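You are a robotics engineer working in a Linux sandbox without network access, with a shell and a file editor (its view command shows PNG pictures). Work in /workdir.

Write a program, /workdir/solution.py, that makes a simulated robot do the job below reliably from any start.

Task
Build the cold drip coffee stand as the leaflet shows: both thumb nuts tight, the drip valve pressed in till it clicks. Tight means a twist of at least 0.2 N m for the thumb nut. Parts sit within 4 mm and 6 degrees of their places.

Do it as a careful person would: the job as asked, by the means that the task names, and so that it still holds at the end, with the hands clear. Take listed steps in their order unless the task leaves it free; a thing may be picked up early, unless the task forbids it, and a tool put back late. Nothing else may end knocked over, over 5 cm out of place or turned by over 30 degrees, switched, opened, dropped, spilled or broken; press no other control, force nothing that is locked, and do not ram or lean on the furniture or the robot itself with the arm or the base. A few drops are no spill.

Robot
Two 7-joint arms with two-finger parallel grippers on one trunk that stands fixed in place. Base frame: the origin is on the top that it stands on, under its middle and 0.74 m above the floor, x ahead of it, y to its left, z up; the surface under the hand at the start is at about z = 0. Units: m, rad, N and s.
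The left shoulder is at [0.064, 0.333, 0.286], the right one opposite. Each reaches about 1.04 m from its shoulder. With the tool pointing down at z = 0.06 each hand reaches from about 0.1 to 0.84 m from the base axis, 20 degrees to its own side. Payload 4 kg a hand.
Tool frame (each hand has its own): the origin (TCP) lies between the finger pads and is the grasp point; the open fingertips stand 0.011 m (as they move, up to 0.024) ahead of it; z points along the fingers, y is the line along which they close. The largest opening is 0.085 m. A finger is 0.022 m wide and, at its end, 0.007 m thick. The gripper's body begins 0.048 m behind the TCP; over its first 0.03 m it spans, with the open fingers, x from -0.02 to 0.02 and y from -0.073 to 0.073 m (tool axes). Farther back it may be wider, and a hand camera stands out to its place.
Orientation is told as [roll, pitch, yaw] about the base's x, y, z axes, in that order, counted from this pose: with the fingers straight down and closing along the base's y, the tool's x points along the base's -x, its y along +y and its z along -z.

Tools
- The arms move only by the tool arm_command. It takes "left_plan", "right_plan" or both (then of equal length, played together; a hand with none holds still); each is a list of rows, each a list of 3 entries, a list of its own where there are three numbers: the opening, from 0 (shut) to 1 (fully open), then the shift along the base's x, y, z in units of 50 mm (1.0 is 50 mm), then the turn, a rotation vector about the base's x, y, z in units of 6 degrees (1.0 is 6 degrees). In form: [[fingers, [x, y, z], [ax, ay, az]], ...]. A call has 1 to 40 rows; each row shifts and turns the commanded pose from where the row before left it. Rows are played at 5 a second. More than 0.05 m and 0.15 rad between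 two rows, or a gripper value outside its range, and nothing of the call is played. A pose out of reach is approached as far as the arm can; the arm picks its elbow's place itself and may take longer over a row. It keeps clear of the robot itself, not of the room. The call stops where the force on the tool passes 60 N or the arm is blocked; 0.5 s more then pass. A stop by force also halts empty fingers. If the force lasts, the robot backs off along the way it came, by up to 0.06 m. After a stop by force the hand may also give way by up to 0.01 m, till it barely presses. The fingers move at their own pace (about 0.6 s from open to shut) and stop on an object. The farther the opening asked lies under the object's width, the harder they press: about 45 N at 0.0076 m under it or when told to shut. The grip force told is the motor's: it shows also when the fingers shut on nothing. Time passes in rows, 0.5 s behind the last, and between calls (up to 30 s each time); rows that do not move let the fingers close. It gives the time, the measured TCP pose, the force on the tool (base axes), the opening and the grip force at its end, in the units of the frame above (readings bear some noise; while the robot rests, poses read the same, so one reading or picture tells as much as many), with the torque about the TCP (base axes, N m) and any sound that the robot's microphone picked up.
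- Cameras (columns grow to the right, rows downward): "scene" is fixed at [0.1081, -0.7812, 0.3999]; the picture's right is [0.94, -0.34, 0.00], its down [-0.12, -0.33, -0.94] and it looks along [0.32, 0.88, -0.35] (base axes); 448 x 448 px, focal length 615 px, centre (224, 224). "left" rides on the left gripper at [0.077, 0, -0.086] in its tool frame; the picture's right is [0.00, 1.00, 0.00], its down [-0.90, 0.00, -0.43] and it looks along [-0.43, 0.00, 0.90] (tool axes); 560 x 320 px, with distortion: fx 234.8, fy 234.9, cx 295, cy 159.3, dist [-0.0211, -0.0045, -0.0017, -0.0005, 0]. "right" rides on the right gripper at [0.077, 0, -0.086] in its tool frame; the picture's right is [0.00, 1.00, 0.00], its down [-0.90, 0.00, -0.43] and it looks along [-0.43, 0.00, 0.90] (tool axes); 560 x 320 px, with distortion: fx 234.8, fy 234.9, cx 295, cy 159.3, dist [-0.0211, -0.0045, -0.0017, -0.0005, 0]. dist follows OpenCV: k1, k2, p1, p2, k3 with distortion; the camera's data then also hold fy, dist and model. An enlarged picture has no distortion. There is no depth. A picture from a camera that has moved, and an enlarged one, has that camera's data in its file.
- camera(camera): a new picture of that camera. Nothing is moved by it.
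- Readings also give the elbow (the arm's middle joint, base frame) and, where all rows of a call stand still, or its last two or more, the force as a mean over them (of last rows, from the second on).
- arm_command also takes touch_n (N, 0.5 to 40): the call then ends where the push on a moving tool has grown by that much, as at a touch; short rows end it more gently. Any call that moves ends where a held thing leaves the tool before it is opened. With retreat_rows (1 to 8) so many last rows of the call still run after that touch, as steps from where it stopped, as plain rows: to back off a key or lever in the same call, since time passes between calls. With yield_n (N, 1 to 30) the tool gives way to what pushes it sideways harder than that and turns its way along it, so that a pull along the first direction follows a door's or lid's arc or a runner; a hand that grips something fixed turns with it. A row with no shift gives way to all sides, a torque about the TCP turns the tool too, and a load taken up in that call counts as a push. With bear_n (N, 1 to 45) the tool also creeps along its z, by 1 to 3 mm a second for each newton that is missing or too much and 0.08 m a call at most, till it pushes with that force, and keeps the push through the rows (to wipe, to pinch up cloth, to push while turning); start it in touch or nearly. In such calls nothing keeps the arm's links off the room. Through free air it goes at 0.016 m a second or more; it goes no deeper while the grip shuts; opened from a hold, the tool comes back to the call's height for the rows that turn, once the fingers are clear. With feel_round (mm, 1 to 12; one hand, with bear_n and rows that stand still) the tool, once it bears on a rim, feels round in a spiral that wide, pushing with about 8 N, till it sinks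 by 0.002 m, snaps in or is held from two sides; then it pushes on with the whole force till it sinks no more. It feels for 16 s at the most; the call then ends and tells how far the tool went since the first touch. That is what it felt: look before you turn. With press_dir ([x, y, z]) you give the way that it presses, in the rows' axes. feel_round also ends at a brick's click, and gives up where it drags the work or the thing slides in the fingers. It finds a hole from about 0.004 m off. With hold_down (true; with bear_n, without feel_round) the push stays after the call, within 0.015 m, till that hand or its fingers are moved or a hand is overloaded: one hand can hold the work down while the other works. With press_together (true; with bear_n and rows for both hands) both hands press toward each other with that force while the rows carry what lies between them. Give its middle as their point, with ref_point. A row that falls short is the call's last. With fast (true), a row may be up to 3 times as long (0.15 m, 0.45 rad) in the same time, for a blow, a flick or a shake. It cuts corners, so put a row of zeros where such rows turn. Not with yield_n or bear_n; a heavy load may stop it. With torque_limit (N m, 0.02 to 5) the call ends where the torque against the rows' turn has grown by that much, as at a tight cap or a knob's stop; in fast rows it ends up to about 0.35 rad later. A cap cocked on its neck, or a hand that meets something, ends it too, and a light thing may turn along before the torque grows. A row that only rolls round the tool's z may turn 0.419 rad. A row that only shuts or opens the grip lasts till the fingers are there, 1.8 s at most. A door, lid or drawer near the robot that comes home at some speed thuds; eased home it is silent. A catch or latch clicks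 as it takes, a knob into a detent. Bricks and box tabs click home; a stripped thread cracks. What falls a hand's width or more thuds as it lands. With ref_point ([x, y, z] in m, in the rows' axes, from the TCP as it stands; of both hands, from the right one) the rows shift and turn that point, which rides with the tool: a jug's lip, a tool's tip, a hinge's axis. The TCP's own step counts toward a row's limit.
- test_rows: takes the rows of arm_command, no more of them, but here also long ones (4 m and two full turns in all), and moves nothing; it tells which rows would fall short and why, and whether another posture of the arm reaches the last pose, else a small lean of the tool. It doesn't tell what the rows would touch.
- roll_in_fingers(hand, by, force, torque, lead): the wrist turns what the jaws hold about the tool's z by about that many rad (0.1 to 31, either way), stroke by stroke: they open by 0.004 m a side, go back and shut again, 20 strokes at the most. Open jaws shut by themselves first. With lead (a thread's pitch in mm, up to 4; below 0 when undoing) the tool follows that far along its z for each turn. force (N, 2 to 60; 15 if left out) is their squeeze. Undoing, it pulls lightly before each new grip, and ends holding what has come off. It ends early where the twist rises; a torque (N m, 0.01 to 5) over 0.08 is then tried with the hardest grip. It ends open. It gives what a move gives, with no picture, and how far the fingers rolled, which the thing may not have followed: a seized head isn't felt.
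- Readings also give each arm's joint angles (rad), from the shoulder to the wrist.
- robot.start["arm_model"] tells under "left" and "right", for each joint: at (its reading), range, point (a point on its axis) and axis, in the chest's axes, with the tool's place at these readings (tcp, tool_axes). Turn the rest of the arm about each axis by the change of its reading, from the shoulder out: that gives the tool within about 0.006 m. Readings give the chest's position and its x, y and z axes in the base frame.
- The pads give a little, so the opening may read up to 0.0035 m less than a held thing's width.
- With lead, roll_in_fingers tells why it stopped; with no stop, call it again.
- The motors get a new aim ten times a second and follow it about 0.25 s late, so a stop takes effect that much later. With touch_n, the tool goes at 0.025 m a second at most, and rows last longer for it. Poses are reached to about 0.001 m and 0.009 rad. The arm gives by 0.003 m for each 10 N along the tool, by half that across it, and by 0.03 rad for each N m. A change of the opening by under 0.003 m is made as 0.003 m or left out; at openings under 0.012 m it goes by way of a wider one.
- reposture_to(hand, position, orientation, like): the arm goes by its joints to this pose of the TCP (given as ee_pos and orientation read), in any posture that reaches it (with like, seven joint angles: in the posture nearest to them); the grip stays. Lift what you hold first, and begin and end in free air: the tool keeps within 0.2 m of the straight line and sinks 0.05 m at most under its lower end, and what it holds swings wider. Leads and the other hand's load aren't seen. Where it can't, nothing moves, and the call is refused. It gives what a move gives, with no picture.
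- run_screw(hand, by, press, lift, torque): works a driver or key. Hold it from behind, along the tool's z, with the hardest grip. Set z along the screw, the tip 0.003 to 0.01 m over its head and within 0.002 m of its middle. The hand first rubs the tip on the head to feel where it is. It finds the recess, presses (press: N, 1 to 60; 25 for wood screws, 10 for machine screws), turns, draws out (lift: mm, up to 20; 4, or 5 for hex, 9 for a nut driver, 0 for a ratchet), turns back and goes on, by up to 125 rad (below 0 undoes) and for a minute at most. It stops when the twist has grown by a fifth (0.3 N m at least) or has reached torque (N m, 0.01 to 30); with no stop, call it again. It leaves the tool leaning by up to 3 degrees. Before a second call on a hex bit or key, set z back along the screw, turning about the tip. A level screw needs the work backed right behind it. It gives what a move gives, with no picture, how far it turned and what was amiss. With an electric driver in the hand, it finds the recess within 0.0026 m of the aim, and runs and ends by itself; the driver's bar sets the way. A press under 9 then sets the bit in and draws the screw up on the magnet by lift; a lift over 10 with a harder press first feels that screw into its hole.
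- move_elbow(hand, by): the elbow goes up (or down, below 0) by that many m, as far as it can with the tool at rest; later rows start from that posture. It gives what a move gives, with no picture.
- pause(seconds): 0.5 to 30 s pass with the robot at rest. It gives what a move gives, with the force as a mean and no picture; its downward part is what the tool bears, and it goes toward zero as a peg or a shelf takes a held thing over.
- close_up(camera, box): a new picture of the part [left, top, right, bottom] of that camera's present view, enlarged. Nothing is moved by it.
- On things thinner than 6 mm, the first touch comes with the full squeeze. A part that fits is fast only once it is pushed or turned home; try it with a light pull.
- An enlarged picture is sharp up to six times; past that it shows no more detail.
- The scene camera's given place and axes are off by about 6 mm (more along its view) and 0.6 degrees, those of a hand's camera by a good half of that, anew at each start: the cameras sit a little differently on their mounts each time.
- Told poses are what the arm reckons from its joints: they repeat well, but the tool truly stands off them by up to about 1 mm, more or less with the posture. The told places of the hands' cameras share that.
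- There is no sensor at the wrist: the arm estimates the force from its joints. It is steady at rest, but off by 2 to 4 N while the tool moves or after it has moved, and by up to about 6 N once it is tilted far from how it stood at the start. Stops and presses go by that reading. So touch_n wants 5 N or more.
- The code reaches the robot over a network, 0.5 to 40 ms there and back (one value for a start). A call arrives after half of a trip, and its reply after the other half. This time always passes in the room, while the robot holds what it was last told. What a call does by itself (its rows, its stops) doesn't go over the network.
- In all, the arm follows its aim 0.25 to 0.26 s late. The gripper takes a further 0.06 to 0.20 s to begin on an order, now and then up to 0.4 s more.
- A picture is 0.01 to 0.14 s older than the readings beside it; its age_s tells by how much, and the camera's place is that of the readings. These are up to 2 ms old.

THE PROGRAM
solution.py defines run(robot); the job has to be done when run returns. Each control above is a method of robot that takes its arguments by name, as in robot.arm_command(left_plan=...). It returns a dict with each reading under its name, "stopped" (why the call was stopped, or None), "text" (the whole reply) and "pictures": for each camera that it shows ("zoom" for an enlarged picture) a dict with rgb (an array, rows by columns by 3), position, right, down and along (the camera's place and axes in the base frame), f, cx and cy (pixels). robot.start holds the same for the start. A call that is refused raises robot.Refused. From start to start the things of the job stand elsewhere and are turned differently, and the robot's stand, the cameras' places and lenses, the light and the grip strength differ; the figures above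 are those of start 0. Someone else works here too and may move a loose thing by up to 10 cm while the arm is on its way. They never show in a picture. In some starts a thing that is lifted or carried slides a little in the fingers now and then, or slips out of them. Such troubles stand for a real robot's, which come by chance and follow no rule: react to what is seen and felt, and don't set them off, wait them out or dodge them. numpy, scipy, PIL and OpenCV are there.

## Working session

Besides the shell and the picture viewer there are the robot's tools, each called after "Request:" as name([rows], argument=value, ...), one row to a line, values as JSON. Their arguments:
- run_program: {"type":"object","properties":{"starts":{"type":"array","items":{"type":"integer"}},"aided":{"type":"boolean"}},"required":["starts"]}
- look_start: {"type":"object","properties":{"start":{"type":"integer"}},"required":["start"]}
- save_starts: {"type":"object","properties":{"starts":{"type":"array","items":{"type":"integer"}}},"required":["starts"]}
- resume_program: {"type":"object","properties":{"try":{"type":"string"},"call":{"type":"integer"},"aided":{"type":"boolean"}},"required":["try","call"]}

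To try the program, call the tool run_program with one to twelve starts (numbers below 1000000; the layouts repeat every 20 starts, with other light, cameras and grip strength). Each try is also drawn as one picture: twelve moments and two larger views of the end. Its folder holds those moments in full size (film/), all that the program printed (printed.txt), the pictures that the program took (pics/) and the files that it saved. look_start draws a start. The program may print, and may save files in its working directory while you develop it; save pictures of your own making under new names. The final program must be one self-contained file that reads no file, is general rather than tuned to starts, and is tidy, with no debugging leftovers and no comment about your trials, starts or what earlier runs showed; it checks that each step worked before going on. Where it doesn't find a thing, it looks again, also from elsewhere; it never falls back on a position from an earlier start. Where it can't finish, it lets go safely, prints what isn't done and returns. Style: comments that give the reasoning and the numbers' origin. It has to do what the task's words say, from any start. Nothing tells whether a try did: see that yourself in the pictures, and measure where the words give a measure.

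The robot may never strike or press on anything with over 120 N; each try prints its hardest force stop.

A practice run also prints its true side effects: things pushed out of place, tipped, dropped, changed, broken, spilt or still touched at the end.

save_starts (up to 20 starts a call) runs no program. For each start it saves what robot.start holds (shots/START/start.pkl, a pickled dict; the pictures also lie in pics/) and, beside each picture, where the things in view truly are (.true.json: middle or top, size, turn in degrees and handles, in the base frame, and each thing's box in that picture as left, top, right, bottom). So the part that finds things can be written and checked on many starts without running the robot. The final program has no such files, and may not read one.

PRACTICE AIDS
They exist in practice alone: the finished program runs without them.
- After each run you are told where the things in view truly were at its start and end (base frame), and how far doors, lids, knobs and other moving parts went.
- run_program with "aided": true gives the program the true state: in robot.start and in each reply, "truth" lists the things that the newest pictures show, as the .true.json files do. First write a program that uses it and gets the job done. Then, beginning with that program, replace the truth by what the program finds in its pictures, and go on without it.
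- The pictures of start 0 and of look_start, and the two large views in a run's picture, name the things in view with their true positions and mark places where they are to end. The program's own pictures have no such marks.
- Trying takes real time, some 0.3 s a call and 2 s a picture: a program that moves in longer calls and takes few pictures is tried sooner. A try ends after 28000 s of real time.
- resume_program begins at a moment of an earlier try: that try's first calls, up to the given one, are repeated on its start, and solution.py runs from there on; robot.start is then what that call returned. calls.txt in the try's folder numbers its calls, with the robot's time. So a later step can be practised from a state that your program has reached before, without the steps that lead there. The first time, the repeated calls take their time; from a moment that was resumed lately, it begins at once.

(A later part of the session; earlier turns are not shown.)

```bash
cd /workdir && cat src/d_motion.py src/e_plan.py
```

```text
# ----------------------------------------------------------------------------
# Moving an arm
# ----------------------------------------------------------------------------

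# What is fixed, from pictures of the room and with some centimetres to spare: the post that stands
# between the arms, the wall to the left and, from the table's far edge, the wall ahead with its shelf.
POST = [cylinder(50, 0, 75), box(-125, 80, -35, 35, 60, 135), bar((0, 0, 100), (-400, 0, 1000), radius=28)]
POST_GUARD = bar((-65, 0, 250), (-400, 0, 1000), radius=88)     # the robot itself keeps about this far off it
SIDE_WALL = box(-300, 1000, 770, 900, 0, 1200)
FAR_WALL = [box(-10, 150, -1000, 1000, 0, 1200), box(-170, 0, -1000, 250, 555, 780),
            box(-85, 0, -1000, 250, 450, 560)]
NEAREST_EDGE = 0.70     # a table that holds the kit with the leaflet behind it is at least this deep
ROW_SHIFT, ROW_TURN = 0.045, 0.135      # a tenth under what one row may do
LINK_RADIUS = 0.055


def steps_between(A, B, shift, turn):
    """Poses on the straight way from A (left out) to B."""
    d, w = B[:3, 3] - A[:3, 3], turn_between(A, B)
    n = int(max(1, np.ceil(np.linalg.norm(d) / shift), np.ceil(np.linalg.norm(w) / turn)))
    return [frame(A[:3, 3] + d * k / n, rot_of(w * k / n) @ A[:3, :3]) for k in range(1, n + 1)]


class Outline:
    """Points on the hand, and on what it carries, to test poses with."""

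    _skins = {}

    def __init__(self, width, load=None):
        key = round(width, 3)
        if key not in self._skins:
            self._skins[key] = [np.vstack([s.skin() for s in solids(key)])
                                for solids in (hand_solids, finger_solids)]
        self.body, self.fingers = self._skins[key]
        self.points = np.vstack(self._skins[key] + ([] if load is None else [load]))


class Arm:
    def __init__(self, robot, name):
        self.robot, self.name = robot, name
        self.chain = Chain(robot.start, name)
        self.side = 1 if name == "left" else -1
        self.home = tool_pose((0.37, self.side * 0.62, 0.40), -self.side * 90 * DEG)     # out of the other's way
        self.other, self.room, self.sounds = None, [], []
        self.load, self.hold = None, None       # the part in the fingers, and how it is held
        self.read(robot.start)
        self.aim = self.pose            # rows count from the commanded pose
        self.opening = self.width
        self.camera = Camera(self, robot.start["pictures"][name])

    def read(self, reply):
        def get(key):
            return np.array(reply[f"{self.name}_{key}"], float)

        turn = Rotation.from_euler("xyz", get("orientation")).as_matrix()
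        pose = frame(get("ee_pos"), turn @ FINGERS_DOWN)
        if self.load:
            self.load.pose = pose @ inverse(self.pose) @ self.load.pose
        self.pose = pose
        self.width = float(get("gripper_width"))
        self.force, self.torque = get("wrist_force"), get("ft_torque")
        if reply.get("heard"):
            self.sounds.append(str(reply["heard"]))
        self.elbow = get("elbow")
        self.angles = get("joint angles") * self.chain.signs
        return reply

    def solids(self):
        """This arm as it stands, for the other arm to keep clear of."""
        wrist = self.pose[:3, 3] - self.chain.hand * self.pose[:3, 2]
        joints = np.array([self.chain.shoulder, self.elbow, wrist]) / MM
        links = [bar(a, b, radius=60) for a, b in zip(joints, joints[1:])]
        return links + [self.foot(), cylinder(100, -370, 25).moved(self.pose)]

    def hand_screens(self, T):
        hand = finger_solids(self.width) + [s for s in hand_solids(self.width) if s.high[2] > -0.07]
        return [s.moved(T) for s in hand]

    def screens(self):
        """What of the robot can stand between this hand's camera and the table."""
        return self.hand_screens(self.pose) + self.solids()[:3] + self.other.solids() + POST

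    def foot(self):
        x, y, z = self.chain.shoulder / MM
        return cylinder(52, 0, z + 50, x, y)

    def link_gap(self, T, solids, most):
        """Clearance of the arm's links, at this pose of the tool, from the solids."""
        elbow = self.chain.forward(self.chain.angles(T))[1]
        wrist = T[:3, 3] - self.chain.hand * T[:3, 2]
        axis = unit(np.cross(T[:3, 2], elbow - wrist))      # the wrist's housing bulges along its axis
        links = np.vstack([np.linspace(wrist + 0.08 * T[:3, 2], wrist, 4), np.linspace(wrist, elbow, 10),
                           np.linspace(elbow, self.chain.shoulder, 12)[:-3],
                           wrist + 0.02 * axis, wrist - 0.02 * axis])
        return gap_between(links, solids, most + LINK_RADIUS) - LINK_RADIUS

    def gap(self, T, outline, solids, most=0.03):
        """Clearance of hand and arm at this pose from the solids, the room and the robot."""
        solids = solids + self.room + self.other.solids()
        most = min(most, apply(T, outline.body)[:, 2].min())
        most = gap_between(apply(T, outline.points), solids + [self.foot()], most)
        return self.link_gap(T, solids, most) if most > 0 else most

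    def slack(self, T):
        """How far the nearest joint is from its end at this pose; below 0 it is out of reach."""
        a = self.chain.angles(T)
        if np.linalg.norm(self.chain.forward(a)[0][:3, 3] - T[:3, 3]) > 1e-4:
            return -1.0
        return self.chain.slack(a)

    def play(self, poses, opening=None, still=0, **options):
        """Sends the poses as rows, and `still` rows of rest after them."""
        if opening is not None:
            self.opening = float(np.clip(opening, 0, FULL_OPEN))
        grip = min(1.0, self.opening / FULL_OPEN)
        poses = list(poses)
        poses += [poses[-1] if poses else self.aim] * still
        for first in range(0, len(poses), 40):
            rows = []
            for T in poses[first:first + 40]:
                rows.append([grip, ((T[:3, 3] - self.aim[:3, 3]) / 0.05).tolist(),
                             (turn_between(self.aim, T) / (6 * DEG)).tolist()])
                self.aim = T
            reply = self.read(self.robot.arm_command(**{self.name + "_plan": rows}, **options))
            # Poses are reached to 1 mm and 0.009 rad. After a stop, or well short of a pose
            # out of reach, the next rows count from where the tool is.
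            cut_short = reply["stopped"] or ("out of reach" in reply["text"] and self.off(self.aim, 4 * MM, 0.03))
            if cut_short:
                note("short", (self.aim[:3, 3] - self.pose[:3, 3]) / MM, reply["stopped"])
                self.aim = self.pose
            self.check_load(reply)
            if cut_short:
                break
        return reply

    def check_load(self, reply):
        """The opening reads up to 3.5 mm under a held thing's width; less than that is a slip."""
        if self.load and (self.width < self.hold.width - 4.5 * MM or "left the tool" in str(reply["stopped"])):
            self.lose_load()

    def lose_load(self):
        part, self.load = self.load, None
        part.pose = NOWHERE
        raise Slip(f"the {part.kind.name} has slipped in the fingers")

    def straighten(self):
        """The arm lets its elbow drift sideways. This puts it back on top, where the planning has it."""
        planned = self.chain.angles(self.aim)
        orientation = Rotation.from_matrix(self.aim[:3, :3] @ FINGERS_DOWN).as_euler("xyz")
        note("posture", self.name, self.angles, planned[[1, 6]], (self.elbow - self.chain.forward(planned)[1]) / MM)
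        with contextlib.suppress(self.robot.Refused):
            # With the upper arm about upright, the elbow's height does not settle the joints.
            if abs(self.angles[2]) > 0.25 and abs(planned[1]) > 0.25 and planned[1] * self.angles[1] > 0:
                self.check_load(self.read(self.robot.move_elbow(hand=self.name, by=0.3)))
                note("   elbow", self.angles, (self.elbow - self.chain.forward(planned)[1]) / MM, (self.pose[:3, 3] - self.aim[:3, 3]) / MM)
        with contextlib.suppress(self.robot.Refused):
            if abs(self.angles[2]) > 0.35:
                self.check_load(self.read(self.robot.reposture_to(
                    hand=self.name, position=self.aim[:3, 3].tolist(), orientation=orientation.tolist(),
                    like=(planned * self.chain.signs).tolist())))
                note("   repost", self.angles, (self.elbow - self.chain.forward(planned)[1]) / MM, (self.pose[:3, 3] - self.aim[:3, 3]) / MM)
        self.aim = self.pose

    def off(self, T, shift, turn):
        return (np.linalg.norm(T[:3, 3] - self.pose[:3, 3]) > shift
                or np.linalg.norm(turn_between(self.pose, T)) > turn)

    def line(self, T, opening=None, speed=0.15, still=0, **options):
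        """Straight to T at this speed (m/s; rows are played at 5 a second)."""
        poses = steps_between(self.aim, T, min(speed / 5, ROW_SHIFT), ROW_TURN)
        return self.play(poses, opening, still, **options)

    def settle(self, T):
        """Through free air to a pose close by, making up for what the arm falls short."""
        for _ in range(3):
            self.aim = self.pose
            self.line(T, speed=0.05, still=2)
            note("settle", (self.pose[:3, 3] - T[:3, 3]) / MM, turn_between(T, self.pose) / DEG)
            if not self.off(T, 0.3 * MM, 0.2 * DEG):
                return

    def grip(self, opening):
        return self.play([], opening, still=2)

    def rise(self, T, height, inward):
        """Joint angles on the way up from T and in toward the shoulder, giving way where a joint would end."""
        low, high = self.chain.limits()
        low[:6], high[:6], low[6], high[6] = low[:6] + 0.08, high[:6] - 0.08, -9, 9
        first = self.chain.angles(T)
        low, high = np.minimum(low, first), np.maximum(high, first)
        shift = UP * (height - T[2, 3]) + inward * unit((self.chain.shoulder - T[:3, 3]) * [1, 1, 0])
        way = np.array([self.chain.angles(shifted(T, k * shift))
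                        for k in np.linspace(0, 1, int(np.ceil(np.linalg.norm(shift) / 0.02)) + 1)])
        return np.clip(np.unwrap(way, axis=0), low, high)

    def route(self, start, goal, outline, solids, deck, spare=0.02):
        """A clear way to the goal: up, across above the deck's height, and down; the lowest that will do."""
        ends = start, goal
        aloft = solids + [box(-130, 810, -800, 800, -100, deck / MM - 20)]

        def clear(way, near, need):
            return all(self.gap(self.chain.forward(a)[0], outline, near, need + MM) >= need for a in way)

        @functools.cache
        def leg(end, height, inward):
            way = self.rise(ends[end], height, inward)
            # Where the hand is close to something already, it must not come closer.
            need = min(self.gap(ends[end], outline, solids) - 2 * MM, spare / 2)
            return way if clear(way[1:], solids, max(need, -MM / 2) if end else need) else None

        tops = [{(max(z, T[2, 3]), inward) for z in (0, *np.arange(0.22, 0.55, 0.06)) for inward in (0, 0.12)}
                for T in ends]
        for up, down in sorted(itertools.product(*tops), key=lambda pair: np.sum(pair)):
            out, back = leg(0, *up), leg(1, *down)
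            if out is None or back is None:
                continue
            if start is self.aim:
                # The last joint cannot pass its ends: count it from where it really stands.
                out[:, 6] += 2 * np.pi * np.round((self.angles[6] - out[0, 6]) / (2 * np.pi))
            change = np.abs(back[-1] - out[-1]) @ [0.6, 0.7, 0, 0.6, 0.4, 0.4, 0.15]
            across = np.linspace(out[-1], back[-1], int(change / 0.015) + 3)[1:-1]
            if clear(across[::6], aloft, spare) and clear(across, aloft, spare):
                return [[self.chain.forward(a)[0] for a in way] for way in (out, across, back[::-1])]
        return None

    def follow(self, legs, opening=None):
        """Plays a route in rows as long as they may be, with the corners kept."""
        poses = [self.aim]
        for leg in legs:
            for k, T in enumerate(leg):
                if k + 1 == len(leg) or len(steps_between(poses[-1], leg[k + 1], ROW_SHIFT, ROW_TURN)) > 1:
                    poses += steps_between(poses[-1], T, ROW_SHIFT, ROW_TURN)
        return self.play(poses[1:], opening, still=2)


# ----------------------------------------------------------------------------
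# Choosing how to hold a part
# ----------------------------------------------------------------------------

DECK = 0.14         # nothing that stands loose on the table is higher


@dataclasses.dataclass(eq=False)
class Hold:
    """The tool's pose in a part's frame, and the openings with which the fingers come, hold and leave.

    A hold that is not `final` only serves to move the part on the table.
    """

    grip: np.ndarray
    opening: float
    width: float
    release: float
    final: bool

    def tool(self, pose, spin):
        return pose @ frame(rot=rot_z(spin)) @ self.grip


def holds(width, height, depth, tilts, asides=(0,), spare=20, loose=10, final=True):
    """Holds at these tilts, in mm and degrees.

    The pads meet the part `width` apart, at `height` on its axis (or aside of that, toward where
    the hand leans), `depth` behind the fingertips. They come `spare` wider and leave `loose` wider.
    """
    found = []
    for tilt, aside in itertools.product(tilts, asides):
        T = tool_pose((-aside * np.copysign(MM, tilt), 0, height * MM), 0, tilt * DEG)
        T = shifted(T, (depth * MM - fingertip(width * MM)) * T[:3, 2])
        found.append(Hold(T, (width + spare) * MM, width * MM, (width + loose) * MM, final))
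    return found


def sleeve_holds(height, tilts):
    """On a lying sleeve, the fingertips' corners leave the pads only a few mm of depth."""
    return holds(19, height, 14, tilts) + [hold for depth, tilt in ((3, 60), (4.5, 72), (0.5, 45), (1.5, 60), (6, 90))
                                           for hold in holds(19, height, depth, (tilt, -tilt), final=False)]


def beaker_holds(height, depth):
    return (holds(55, height, depth, (0, 15, -15, 30, -30, 45, -45))
            + holds(55, height, 11, (60, -60, -70, 90, -90), final=False)
            + holds(55, 32, 11, (135, -135, 180), final=False))


# In the order of preference. A long sleeve is held aslant, so that the rod passes the palm; the tips
# stay above what a lid's flange or the valve's head comes to bear on. The steepest holds are for
# parts that lie on their side, and those past 90 degrees for parts that are upside down.
HOLDS = {
    LONG: sleeve_holds(104, (45, 55, 38, -65, -75)),
    SHORT: sleeve_holds(69, (45, 35, 55, 20, -65)),
    JUG: (holds(58, 45, 9, (0, 20, -20, 35, -35, 50, -50), spare=16, loose=7)
          + holds(58, 45, 11, (-62, 90, -90), spare=16, loose=7, final=False)),
    SHELF: (holds(56, 6, 4.5, (0, 10, -10, 20, -20, 30, -30), (0, 20, -20), spare=14)
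            + holds(56, 6, 4.5, (0,), (45, -45, 70, -70), spare=14, final=False)
            + holds(56, 6, 0.5, (20, -20), (0, 45, -45, 70, -70), spare=14, final=False)
            + holds(56, 6, -2.5, (35, -35), (0, 45, -45, 70, -70), spare=14, final=False)),
    CUP: beaker_holds(55, 10),
    FILTER: (holds(12, 40, 4, (0,), loose=3.5) + holds(12, 39, 6, (25, -25, 40, -40), final=False)
             + holds(12, 31.4, 1.5, (-70, -77), final=False) + holds(12, 31.4, 0, (-70, -63), final=False)
             + holds(12, 38, 3, (112, -112, 92, -92), final=False)),
    CUP_LID: (holds(55, 11.5, 3, (0, 15, -15, 28, -28)) + holds(55, 11.5, 1, (42, -42), final=False)
              + holds(55, 11, 6, (90, -90), final=False) + holds(55, 5.7, 0, (135, -135), (-7.8,), final=False)
              + holds(55, 11, 2, (180,), final=False)),
    NUT: (holds(27, 10, 6, (0,)) + holds(27, 10.5, 2.5, (20, -20, 30, -30, 40, -40), final=False)
          + holds(27, 9.5, 6, (90, -90), final=False) + holds(27, 4.8, 0, (135, -135), (-4.4,), final=False)
          + holds(27, 9.5, 2.5, (180,), final=False)),
    TANK: beaker_holds(86, 11),
    VALVE: (holds(22, 115, 6, (20, -20)) + holds(22, 116.5, 5, (35, -35)) + holds(22, 115, 6, (0,))
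            + holds(22, 117.5, 3, (50, -50)) + holds(22, 117.5, 4.5, (65, -65)) + holds(22, 117.5, 1.5, (50, -50))
            + holds(22, 112, 6, (86, -86), final=False)),
}
HOLDS[TANK_LID] = HOLDS[CUP_LID]
# Shut fingers with their lowest edge, which is 11 mm off their middle, 3 mm over the middle of the valve's head.
PRESSES = [hold for tilt in (15, -15, 30, -30, 45, -45)
           for hold in holds(0, 125 + 11 * abs(np.sin(tilt * DEG)), 0, (tilt,), (-11 * np.cos(tilt * DEG),), 0, 0)]


class Stance:
    """A pose of the tool at a part, the pose straight above from which it comes, and how roomy it is."""

    def __init__(self, pose, above, merit):
        self.pose, self.above, self.merit = pose, above, merit


def is_workable(T):
    """Whether the jaws close about level, with the fingers pointing downward."""
    return abs(T[2, 1]) < 0.3 and T[2, 2] < -0.2


def clearance(arm, T, outline, fingers, part, solids):
    """Least gap of the hand from the solids. The fingers may be at the part, and just above what it stands on."""
    tips = apply(T, fingers)
    lowest = tips[:, 2].min()
    if lowest < 1 * MM:
        return 0.0
    beside = [s for s in solids if s.high[2] > lowest - 0.3 * MM
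              and np.linalg.norm(s.pose[:2, 3] - part.pose[:2, 3]) > 3 * MM]
    gap = gap_between(tips, beside)
    gap = gap_between(apply(T, outline.body), solids, gap)
    # The hand is true to the part that it holds, so that 4 mm from it are as good as 12 from others.
    gap = min(gap, 3 * gap_between(apply(T, outline.body), part.solids()))
    return arm.link_gap(T, solids, arm.gap(T, outline, [], gap)) if gap > 0 else gap


def best_stance(arm, hold, part, solids, lift, opening, better_than):
    """The heading with most room, if the hand comes down on the part by `lift` or more. Merit 1 is ample."""
    outline = Outline(opening)
    fingers = np.vstack([outline.fingers, Outline(hold.width).fingers])
    loaded = Outline(hold.width, apply(inverse(hold.grip), part.kind.skin))
    options = []
    for spin in np.arange(0, 360, 10 if part.kind.round else 180) * DEG:
        T = hold.tool(part.pose, spin)
        if not is_workable(T):
            continue
        rise = max(lift, DECK + 5 * MM - apply(T, outline.points)[:, 2].min())
        way = [shifted(T, UP * z) for z in np.linspace(0, rise, int(rise / 0.05) + 2)]
        slack = min(arm.slack(way[k]) for k in (0, len(way) // 2, -1))
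        options.append((slack, way))
    best = None
    for slack, way in sorted(options, key=lambda option: -option[0]):
        merit = min(1.0, slack / 0.2)
        for T in way:
            if merit > better_than:
                merit = min(merit, clearance(arm, T, outline, fingers, part, solids) / (12 * MM))
        if merit > better_than and arm.route(arm.home, way[-1], loaded, solids, DECK):
            best, better_than = Stance(way[0], way[-1], merit), merit
    return best


def fingers_behind(part, direction, height):
    """Poses of the shut hand, with the tips at this height, from which they meet the part where it is highest."""
    fingers, skin = Outline(0).fingers, part.skin()
    crest = skin[skin[:, 2] > skin[:, 2].max() - 1 * MM].mean(0)
    for tilt, heading, aside in itertools.product((0, 20, 40), range(0, 360, 30), (0, 4.5, -4.5, 9, -9)):
        T = tool_pose(crest + aside * MM * np.cross(UP, direction),
                      np.arctan2(direction[1], direction[0]) + heading * DEG, tilt * DEG)
        T = shifted(T, -fingertip(0) * T[:3, 2] - (2 * part.kind.reach + 0.03) * direction)
        T = shifted(T, UP * (height - apply(T, fingers)[:, 2].min()))
        for _ in range(12):
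            T = shifted(T, (gap_between(apply(T, fingers), part.solids()) - 4 * MM) * direction)
        if gap_between(apply(T, fingers) + 10 * MM * direction, part.solids()) < -0.5 * MM:
            yield T


def push_stances(arm, T, shove, part, solids, better_than):
    """The stances at both ends of a push that begins at this pose, or None if it has not more merit."""
    outline = Outline(0)
    rise = UP * (DECK + 5 * MM - apply(T, outline.points)[:, 2].min())
    way = [(k * shove, 0) for k in np.linspace(0, 1, int(np.linalg.norm(shove) / 0.01) + 2)]
    way += [(end * shove, k * rise) for end in (0, 1) for k in (0.3, 0.6, 1)]
    merit = 1.0
    for along, up in way:
        pose, pushed = shifted(T, along + up), Thing(part.kind, shifted(part.pose, along))
        merit = min(merit, arm.slack(pose) / 0.2)
        if merit > better_than:
            merit = min(merit, clearance(arm, pose, outline, outline.fingers, pushed, solids) / (12 * MM))
        if merit <= better_than:
            return None
    if arm.route(arm.home, shifted(T, rise), outline, solids, DECK):
        return [Stance(shifted(T, along), shifted(T, along + rise), merit) for along in (0, shove)]
    return None
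```

```bash
cd /workdir && cat src/f_task.py
```

```text
# ----------------------------------------------------------------------------
# The table: what stands where, and getting about over it
# ----------------------------------------------------------------------------

KIT = (SHELF, SHELF, LONG, LONG, SHORT, SHORT, TANK, CUP, NUT, NUT, VALVE, CUP_LID, TANK_LID, FILTER, JUG)
SURE = 0.27         # a thing that is there scores well above this, and a look-alike well below


def viewpoint(arm, target, distance, heading, tilt):
    """The tool's pose that shows the target in the middle of what the fingers leave free."""
    T = tool_pose((0, 0, 0), heading, tilt)
    ray = tool_pose((0, 0, 0), heading, tilt + 10 * DEG)[:3, 2]
    return shifted(T, target - distance * ray - apply(T, arm.camera.mount[:3, 3]))


class Bench:
    def __init__(self, robot):
        self.robot = robot
        self.arms = [Arm(robot, name) for name in HANDS]
        self.arms[0].other, self.arms[1].other = self.arms[::-1]
        self.base, self.leaflet, self.block, self.table = None, None, None, TABLE
        self.loose, self.fitted, self.holders = [], [], []
        self.place_wall(NEAREST_EDGE)
        # The height that things of unknown place may have: at first, that of the rods.
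        self.deck = (ROD_TOP + 12) * MM

    def place_wall(self, edge):
        self.edge = edge
        self.room = [SIDE_WALL, POST_GUARD, *POST] + [s.moved(standing(edge, 0)) for s in FAR_WALL]
        for arm in self.arms:
            arm.room = self.room

    def stand(self):
        return [self.base] + self.fitted

    def top(self):
        return max(s.high[2] for s in solids_of(self.stand()))

    def things(self):
        return [t for t in (self.base, self.leaflet, self.block) if t] + self.fitted + self.loose

    def screens(self, *without):
        return solids_of(t for t in self.things() if t not in without)

    def solids(self, *without):
        return self.screens(*without) + self.holders

    def travel(self, arm, goal, opening=None):
        """Takes the tool, and what it holds, to the goal through free air."""
        if opening is not None and opening < arm.width - 3 * MM:
            arm.grip(opening)
        outline = Outline(arm.width if opening is None else opening,
                          arm.load and apply(inverse(arm.pose), arm.load.skin()))
        for _ in range(4):
            arm.aim = arm.pose
            routes = (arm.route(arm.aim, end, outline, self.solids(arm.load), self.deck, spare)
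                      for spare in (0.02, 0.008, 0.0) for end in (goal, arm.home)
                      if end is goal or arm.off(end, 0.02, 0.2))
            legs = next(filter(None, routes), None)
            if legs is None:
                break
            reply = arm.follow(legs, opening)
            if reply["stopped"]:
                raise Trouble(f"the {arm.name} arm was stopped on its way: {reply['stopped']}")
            arm.straighten()
            if not arm.off(goal, 4 * MM, 0.03):
                return
        raise NoWay(f"the {arm.name} arm finds no way")

    def park(self, arm):
        if arm.off(arm.home, 0.02, 0.2):
            self.travel(arm, arm.home)

    def views_from(self, arm, poses, points=None, margin=15 * MM):
        """Pictures from those of the poses at which the open hand has room."""
        self.park(arm.other)
        outline, views = Outline(FULL_OPEN), []
        for T in poses:
            if (arm.slack(T) > 0.05 and arm.gap(T, outline, self.solids()) > 0.02
                    and arm.route(arm.home, T, outline, self.solids(), self.deck)):
                with contextlib.suppress(NoWay):
                    self.travel(arm, T, FULL_OPEN)
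                    views.append(arm.camera.look(points, margin))
        return views

    def look_round(self, thing, *others, margin=15 * MM):
        """Two close pictures of the thing and those others, from directions that show most of the thing."""
        middle, screens = thing.middle(), self.screens(thing)
        points, views = np.vstack([t.skin() for t in (thing, *others)]), []
        for arm in sorted((a for a in self.arms if not a.load), key=lambda a: np.linalg.norm(a.pose[:3, 3] - middle)):
            poses = [viewpoint(arm, middle, 0.33, heading * DEG, tilt * DEG)
                     for heading in range(0, 360, 30) for tilt in (30, 15, -5)]
            shown = [(len(arm.camera.foresee(T).contour([thing], screens)[0]), T) for T in poses if arm.slack(T) > 0.1]
            for _, T in sorted(shown, key=lambda option: -option[0]):
                ray = unit(apply(T, arm.camera.mount[:3, 3]) - middle)
                if len(views) < 2 and all(ray @ unit(v.pose[:3, 3] - middle) < np.cos(35 * DEG) for v in views):
                    views += self.views_from(arm, [T], points, margin)
            if len(views) == 2:
                break
        return views

    def sweeps(self):
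        """For each free hand four views of its half of the table, from other places each time."""
        height = max(0.38, self.top() + 0.06) if self.base else 0.38
        for dx, dy, turn in ((0, 0, 90), (0.07, -0.06, 130), (-0.04, 0.08, 50)):
            seen = {}
            for arm in self.arms:
                poses = [tool_pose((min(x + dx, self.edge - 0.28), arm.side * (y + dy) + 0.02, height),
                                   -arm.side * turn * DEG, -8 * DEG)
                         for x, y in ((0.24, 0.50), (0.46, 0.46), (0.46, 0.18), (0.24, 0.12))]
                seen[arm] = [] if arm.load else self.views_from(arm, poses)
            yield seen

    def find_wall(self):
        """Looks ahead, on both sides of the leaflet, for where the table meets the wall."""
        views = []
        for arm in self.arms:
            views += self.views_from(arm, [tool_pose((0.45, arm.side * 0.5 + 0.02, 0.36), 0, 30 * DEG)])
        if views:
            self.place_wall(max(NEAREST_EDGE, far_edge(views)))
        note("edge", self.edge, views)

    def calibrate(self, arm):
        """Looks at the base from above on four sides and aslant from two; failing that, from between these."""
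        middle, views = self.base.pose[:3, 3] + UP * 0.13, []
        sights = [(k * 90, -12, 0.33) for k in range(4)] + [(90, 28, 0.40), (270, 28, 0.40)]
        for heading in yaw_of(self.base.pose) + np.array([0, 45 * DEG]):
            poses = [viewpoint(arm, middle, distance, heading + turn * DEG, tilt * DEG)
                     for turn, tilt, distance in sights]
            views += self.views_from(arm, sorted(poses, key=lambda T: arm.chain.angles(T)[6]), self.base.skin())
            if arm.camera.calibrate(views, self.base, []):
                return
        raise Trouble(f"the {arm.name} camera does not make out the base")

    def sightings(self, views, kind, rests, known, riders=()):
        """Where one more thing of this kind may be, the likeliest first. A rest is a posture and its ground."""
        fixed = [arm.foot() for arm in self.arms] + self.room
        found = [pair for rest in rests for pair in detect(views, kind, *rest, known, fixed, riders)]
        return sorted(found, key=lambda pair: -pair[0])

    def seek(self, views, kind, known, riders=()):
        """One more thing of this kind that stands as it was laid out, if the views leave no doubt."""
        found = self.sightings(views, kind, [(frame(UP * kind.rest), self.table)], known, riders)
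        note("detect", kind.name, [(round(s, 2), (t.middle() / MM).round().tolist()) for s, t in found[:2]])
        return next((thing for sure, thing in found if sure > SURE), None)

    def find_holders(self, views):
        """The rows of sleeves and of shelves tell how their holders stand. The block's turn has to be seen."""
        def under(*kinds):
            places = np.array([t.pose[:2, 3] for t in self.loose if t.kind in kinds])
            x, y = np.linalg.svd(places - places.mean(0))[2][0]
            return standing(*places.mean(0), 0, np.arctan2(y, x))

        blocks = [Thing(BLOCK, under(VALVE) @ standing(0, 0, 0, yaw * DEG)) for yaw in range(0, 90, 10)]
        found, block = max(((fit(views, [t], self.screens(), on_table(2 * MM, 5 * DEG), t.middle(), 1), t)
                            for t in blocks), key=lambda pair: pair[0].support)
        self.block = Thing(BLOCK, found.moved @ block.pose)
        self.holders = [s.moved(under(LONG, SHORT)) for s in PEG_BOARD] + [s.moved(under(SHELF)) for s in RACK]
        note("block", found.support, yaw_of(found.moved @ block.pose) / DEG)

    def survey(self):
        """Finds the wall and the base, calibrates the cameras on the base, and finds all else."""
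        self.base = None
        for arm in sorted(self.arms, key=lambda arm: -abs(arm.pose[1, 3])):
            arm.camera.error = np.eye(4)
            arm.straighten()
            self.park(arm)
        self.find_wall()
        seen, missing = {arm: [] for arm in self.arms}, BASE
        for sweep in self.sweeps():
            for arm in self.arms:
                seen[arm] += sweep[arm]
            views = sum(seen.values(), [])
            if not self.base:
                self.table = table_top(views)
                self.base = self.seek(views, BASE, [])
                if not self.base:
                    continue
                for arm in self.arms[::-1]:
                    self.calibrate(arm)
                    for view in seen[arm]:
                        view.pose = view.pose @ arm.camera.error
            found = []
            for missing in (LEAFLET, *KIT):
                found.append(self.seek(views, missing, [self.base] + found))
                if not found[-1]:
                    break
            else:
                self.leaflet, *self.loose = found
                self.find_holders(views)
                self.deck = DECK
                return
        raise Trouble(f"the {missing.name} is nowhere to be seen")

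    def move_stand(self, moved):
        for thing in self.stand():
            thing.pose = moved @ thing.pose

    def follow_stand(self, views):
        """Finds the stand, even if it has been moved; tells whether it is seen."""
        stand = self.stand()
        found = track(views, stand, self.screens(*stand), self.base.ways(1.5 * MM), self.base.ways(10 * MM),
                      self.base.middle())
        note("follow", found.support, found.points, (found.moved @ self.base.pose - self.base.pose)[:2, 3] / MM)
        if found.bears_out(self.base):
            self.move_stand(found.moved)
            return True
        riders = [Thing(t.kind, inverse(self.base.pose) @ t.pose) for t in self.fitted]
        base = self.seek(views, BASE, [self.leaflet], riders=riders)
        if base:
            self.move_stand(base.pose @ inverse(self.base.pose))
        return bool(base)

    def still_there(self, views, thing):
        found = refine(views, [thing], self.screens(thing), thing.ways(1.5 * MM), thing.middle())
        note("there", thing.kind.name, found.support, found.points)
        if found.bears_out(thing):
            thing.pose = found.moved @ thing.pose
        return found.bears_out(thing)

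    def recover(self, views, thing, known):
        """Seeks a thing in any posture and on any flat top, and looks closely at the likeliest places."""
        kind, before, tried = thing.kind, thing.pose, []
        grounds = [self.table] + [s for s in self.solids(self.leaflet, *self.loose) if s.half[:2].min() > 0.02]
        rests = [(frame(UP * kind.rest), self.table)] * bool(kind.rest)
        rests += itertools.product(kind.postures, grounds)
        for sure, hint in self.sightings(views, kind, rests, known):
            near = hint.middle()
            if sure > SURE / 3 and len(tried) < 3 and all(np.linalg.norm(near - other) > 0.04 for other in tried):
                tried.append(near)
                thing.pose = hint.pose
                close = self.look_round(thing, margin=30 * MM) or views
                pose = examine(close, kind, rests, near, solids_of(known))
                note("hint", kind.name, sure, near / MM, lean_of(hint.pose) / DEG, pose is not None and lean_of(pose) / DEG)
                note("recover", kind.name, Fit(np.eye(4)) if pose is None else refine(close, [Thing(kind, pose)], solids_of(known), thing.ways(0.1 * MM), near), close, [Thing(kind, hint.pose if pose is None else pose)], solids_of(known))
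                if pose is not None:
                    thing.pose = pose
                    return True
        thing.pose = before
        return False

    def review(self, suspect=None):
        """Looks the table over for things that have fallen or been moved; with a hand full, only for the stand.

        The suspect is sought anew in any case. A thing that shows nowhere else may just be hidden where it was.
        """
        views, missing = [], [self.base]
        for sweep in self.sweeps():
            views += sum(sweep.values(), [])
            if not self.follow_stand(views):
                self.deck = self.top() + 12 * MM
                continue
            self.deck = DECK
            if any(arm.load for arm in self.arms):
                return
            missing = [t for t in self.loose if t is suspect or not self.still_there(views, t)]
            for thing in list(missing):
                if self.recover(views, thing, [t for t in self.things() if t not in missing]):
                    missing.remove(thing)
            if not missing:
                return
        for thing in missing:
            if thing is self.base or thing.pose is NOWHERE:
                raise Trouble(f"the {thing.kind.name} is nowhere to be seen")
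```

```bash
cd /workdir && cat src/g_steps.py
```

```text
# ----------------------------------------------------------------------------
# The leaflet's steps, and which hand does them how
# ----------------------------------------------------------------------------

class Step:
    """A part's place, in mm: `x` along the base and its underside at `z`.

    It goes into, or over, a rim of this radius that a part of the kind `into` has at the height
    `mouth`. It comes to bear `proud` above its place, if it is to be screwed or pressed home.
    """

    def __init__(self, kind, x, z, into, mouth, radius, proud=0):
        self.kind, self.into, self.mouth = kind, into, mouth * MM
        self.place, self.bears = frame((x * MM, 0, z * MM)), (z + proud) * MM
        self.rims = np.vstack([ring(radius, mouth - z, at)[:, :3] for at in (RODS if kind is SHELF else [0])])


LOWER = PLATE_TOP + 120 + 10        # the shelves' upper faces: sleeve and shelf on what is below
UPPER = LOWER + 85 + 10
CUP_TOP, TANK_TOP = LOWER - FOOT + 68, UPPER - FOOT + 101

STEPS = [*(Step(LONG, x, PLATE_TOP, BASE, ROD_TOP, 4) for x in RODS),
         Step(JUG, 0, RECESS_FLOOR, BASE, PLATE_TOP, 31),
         Step(SHELF, 0, LOWER - 10, BASE, ROD_TOP, 4),
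         Step(CUP, 0, LOWER - FOOT, SHELF, LOWER, 21.5),
         Step(FILTER, 0, LOWER - FOOT + FLOOR, CUP, CUP_TOP, 25),
         Step(CUP_LID, 0, CUP_TOP - 7, CUP, CUP_TOP, 25),
         *(Step(SHORT, x, LOWER, BASE, ROD_TOP, 4) for x in RODS),
         Step(SHELF, 0, UPPER - 10, BASE, ROD_TOP, 4),
         *(Step(NUT, x, UPPER, BASE, ROD_TOP, 4, proud=6.2) for x in RODS),
         Step(TANK, 0, UPPER - FOOT, SHELF, UPPER, 21.5),
         Step(TANK_LID, 0, TANK_TOP - 7, TANK, TANK_TOP, 25),
         Step(VALVE, 0, UPPER - FOOT + 4, TANK_LID, TANK_TOP + 8, 8, proud=1.4)]
AMPLE = 0.75            # a merit beyond which more room is not worth seeking
MIDDLE = (0.38, 0.03)   # where both arms reach best


class Move:
    """One hand taking one part from one stance to another; a final move ends on the stand."""

    def __init__(self, arm, hold, part, goal, pick, put, final):
        self.arm, self.hold, self.part, self.goal = arm, hold, part, goal
        self.pick, self.put, self.final = pick, put, final
        self.merit = min(pick.merit, put.merit)


class Planner(Bench):
    def __init__(self, robot):
        super().__init__(robot)
        self.snags = collections.Counter()      # for each hand and hold: how often it has failed in this step
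        self.stuck = []                         # the directions in which a push has not moved its part

    def host(self, step):
        return [t for t in self.stand() if t.kind is step.into][-1]

    def goal(self, step):
        """Where the part is to bear. What it goes into has play of its own."""
        goal = self.base.pose @ step.place
        goal[2, 3] = step.bears
        if step.into is not BASE:
            goal[:2, 3] = self.host(step).pose[:2, 3]
        return goal

    @staticmethod
    @contextlib.contextmanager
    def parked(arm):
        """Lets the arm count as parked while the other's moves are planned."""
        kept = arm.pose, arm.elbow
        arm.pose, arm.elbow = arm.home, arm.chain.forward(arm.chain.angles(arm.home))[1]
        yield
        arm.pose, arm.elbow = kept

    def headroom(self, thing):
        """How far a thing has to rise to be free: over the top of the stand, or off its holder.

        The valve goes higher, or the hole in its block shows just where its tip is sought.
        """
        if self.base.solids()[0].distance(thing.middle() * [1, 1, 0]) < 1 * MM:
            return self.top() + 0.025 - thing.skin()[:, 2].min()
        return 0.09 if thing.kind is VALVE else 0.04

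    def hands_for(self, thing, hold):
        """The nearer hand first, but none that has failed twice with this hold."""
        return sorted((arm for arm in self.arms if self.snags[arm, hold] < 2),
                      key=lambda arm: -arm.side * (thing.pose[1, 3] - 0.03))

    def plan(self, parts, goals, final, least=0.1, without=()):
        """The roomiest way to bring one of the parts to one of the goals; the first with enough room will do."""
        kind, best = parts[0].kind, None
        carriers = [arm for arm in self.arms if arm.load in parts]
        for hold in [arm.hold for arm in carriers] or HOLDS[kind]:
            ends = [Thing(kind, goal) for goal in goals if (hold.final or not final)
                    and any(is_workable(hold.tool(goal, spin)) for spin in (0, np.pi))]
            for part in parts if ends else []:
                solids = self.solids(part, *without)
                for arm in carriers or self.hands_for(part, hold):
                    with self.parked(arm.other):
                        pick = (Stance(arm.aim, arm.aim, 1.0) if carriers
                                else best_stance(arm, hold, part, solids, self.headroom(part), hold.opening, least))
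                        for end in ends if pick else []:
                            put = best_stance(arm, hold, end, solids, self.headroom(end), hold.release, least)
                            if put:
                                best = Move(arm, hold, part, end.pose, pick, put, final)
                                least = best.merit
                                if least >= min(AMPLE, pick.merit):
                                    break
            if least >= AMPLE:
                break
        return best

    def plan_work(self, part, choices):
        """The roomiest way to bring a hand to one of these holds on a part that stays where it is."""
        best, least = None, 0.1
        for hold, arm in ((hold, arm) for hold in choices for arm in self.hands_for(part, hold)):
            with self.parked(arm.other):
                stance = least < AMPLE and best_stance(arm, hold, part, self.solids(part), 0.035, hold.opening, least)
            if stance:
                best, least = Move(arm, hold, part, part.pose, stance, stance, True), stance.merit
        if not best:
            raise Trouble(f"no hand finds room at the {part.kind.name}")
        return best

    def free_spots(self, part, posture):
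        """Poses at up to 8 spots on the table with room round them, those that both arms reach best first."""
        points = np.mgrid[0.2:0.6:0.02, -0.5:0.58:0.02, 0.005:0.006].reshape(3, -1).T
        room = np.min([np.minimum(s.filled().distance(points), s.filled().distance(points + UP * 0.06))
                       for s in self.solids(part) + self.room], axis=0)
        room -= np.linalg.norm(apply(posture, part.kind.skin)[:, :2], axis=1).max()
        merit = np.minimum(room, 0.06) - 0.15 * np.linalg.norm(points[:, :2] - MIDDLE, axis=1)
        merit[(room < 0.02) | (np.linalg.norm(points - part.middle() * [1, 1, 0], axis=1) < 0.05)] = -np.inf
        yaws = (0, 90, 180, 270) if is_lying(posture) else (0,) if part.kind.round else (0, 90, 45, 135)
        found = []
        while merit.max() > -np.inf and len(found) < 8 * len(yaws):
            point = points[merit.argmax()]
            merit[np.linalg.norm(points - point, axis=1) < 0.09] = -np.inf
            found += [standing(*point[:2], 0, yaw * DEG) @ posture for yaw in yaws]
        return found

    def plan_aside(self, part):
        """A move to any free spot: upright if a hold allows it, else on its side, else upside down.

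        A part that has shifted in the fingers may have to be let go from higher up, for their tips' sake.
        """
        rises = (0, 8 * MM, 16 * MM) if part in [arm.load for arm in self.arms] else (0,)
        moves = (self.plan([part], self.free_spots(part, shifted(posture, UP * rise)), False)
                 for rise in rises for posture in part.kind.postures)
        return next(filter(None, moves), None)

    def plan_toward(self, parts, goals, final):
        """A move to one of the goals or, where that has little room, to a spot from which it has more."""
        best = self.plan(parts, goals, final)
        if best and best.merit >= 0.25:
            return best
        least = max(0.1, 1.5 * best.merit if best else 0)
        for part in parts:
            spots = self.free_spots(part, part.kind.postures[0 if final else 1])
            for spot in spots if self.plan([part], spots, False, least) else ():
                onward = self.plan([Thing(part.kind, spot)], goals, final, least, [part])
                move = onward and self.plan([part], [spot], False, least)
                if move:
                    best, least = move, min(move.merit, onward.merit)
                    if least >= 0.5:
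                        return best
        return best

    def plan_righting(self, part):
        """A move that stands a fallen part up, or lays it where that can be done, or at least elsewhere."""
        choices = [part.pose]
        if part.kind in (LONG, SHORT):      # a sleeve is the same from either end
            choices.append(part.pose @ frame(UP * part.kind.height, rot_y(np.pi)))
        spots = self.free_spots(part, part.kind.postures[0])
        for planner, part.pose in itertools.product((self.plan, self.plan_toward), choices):
            move = planner([part], spots, False)
            if move and (move.merit >= 0.25 or planner != self.plan):
                return move
        return self.plan_aside(part)

    def shoves(self, part):
        """For each direction the shift that gains a part most room, if it gains any; the best first."""
        skin, fixed = part.skin(), self.solids(part) + self.room + [arm.foot() for arm in self.arms]
        skin = skin[skin[:, 2] > skin[:, 2].min() + 2 * MM]     # what it rests on is not in its way
        found = []
        for angle in np.arange(0, 360, 5) * DEG:
            shifts = np.outer(np.arange(0, 0.3, 0.005), rot_z(angle)[:, 0])     # far enough to pass the leaflet
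            room = np.array([gap_between(skin + shift, fixed, 0.035) for shift in shifts])
            worth = (room - 0.03 * np.linalg.norm(shifts, axis=1)
                     - 0.08 * np.linalg.norm((part.middle() + shifts)[:, :2] - MIDDLE, axis=1))
            # It may scrape along what it touches, which the pictures have up to 3 mm inside it.
            worth[np.minimum.accumulate(room) < -3 * MM] = -1
            if worth.max() > worth[0] + 5 * MM:
                found.append((worth.max(), shifts[worth.argmax()]))
        return [shift for _, shift in sorted(found, key=lambda option: -option[0])]

    def plan_push(self, part):
        """A move in which shut fingers push a part out from where no hold has room."""
        solids, skin, best, least = self.solids(part), part.skin(), None, 0.15
        floor, top = skin[:, 2].min(), skin[:, 2].max()
        on_holder = part.kind.rest and is_upright(part.pose) and floor > 3 * MM
        if on_holder or floor > 0.035:      # from higher up than the base or a holder it would fall
            return None
        # The tips pass just over what it rests on, or over something low that it lies against.
        levels = sorted({floor} | {s.high[2] for s in solids if floor < s.high[2] < top - 6.5 * MM
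                                   and gap_between(skin, [s]) < 0.02})
        for shove in self.shoves(part):
            if any(unit(shove) @ tried > 0.9 for tried in self.stuck):
                continue
            for T in itertools.chain(*(fingers_behind(part, unit(shove), z + 2.5 * MM) for z in levels)):
                for arm in self.arms:
                    with self.parked(arm.other):
                        stances = push_stances(arm, T, shove, part, solids, least)
                    if stances:
                        best = Move(arm, Hold(inverse(part.pose) @ T, 0, 0, 0, False), part,
                                    shifted(part.pose, shove), *stances, False)
                        least = best.merit
            if least > 0.3:
                break
        return best

    def lead(self, step):
        """The move that does the step, or else one that brings its part nearer to that.

        A fallen part is first stood up, since only then is its pose known well enough to fit it.
        The valve cannot stand, but has a funnel to guide it.
        """
        held = [arm.load for arm in self.arms if arm.load]
        parts = held or [t for t in self.loose if t.kind is step.kind]
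        ready = [t for t in parts if t.kind is step.kind and (held or is_upright(t.pose) or t.kind is VALVE)]
        move = ready and self.plan_toward(ready, [self.goal(step)], True)
        if held:
            return move or self.plan_aside(held[0])
        return move or next(filter(None, (self.plan_righting(t) for t in parts if t not in ready)), None)

    def make_way(self, step):
        """A move that takes away a part which keeps the hands from doing the step."""
        places = np.array([self.goal(step)[:2, 3]] + [t.middle()[:2] for t in self.loose if t.kind is step.kind])
        distance = {t: np.linalg.norm(places - t.middle()[:2], axis=1).min()
                    for t in self.loose if t.kind is not step.kind}
        near = sorted((t for t in distance if distance[t] < 0.2), key=distance.get)[:4]
        loose = self.loose
        for count in range(1, len(near) + 1):
            self.loose = [t for t in loose if t not in near[:count]]
            helps, self.loose = self.lead(step), loose
            if helps:
                return next(filter(None, map(self.plan_aside, near[count - 1::-1])), None)
        return None

    def next_move(self, step):
        """The next move for this step. A part is pushed only if no hold has room, or a tight one has failed."""
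        move, hands_free = self.lead(step), not any(arm.load for arm in self.arms)
        if hands_free and not move:
            pushes = (self.plan_push(t) for t in self.loose if t.kind is step.kind and not self.plan_aside(t))
            move = self.make_way(step) or next(filter(None, pushes), None)
        elif hands_free and move.pick.merit < 0.3 and self.snags:
            move = self.plan_push(move.part) or move
        if not move:
            raise Trouble(f"no hand finds room to fit the {step.kind.name}")
        return move
```

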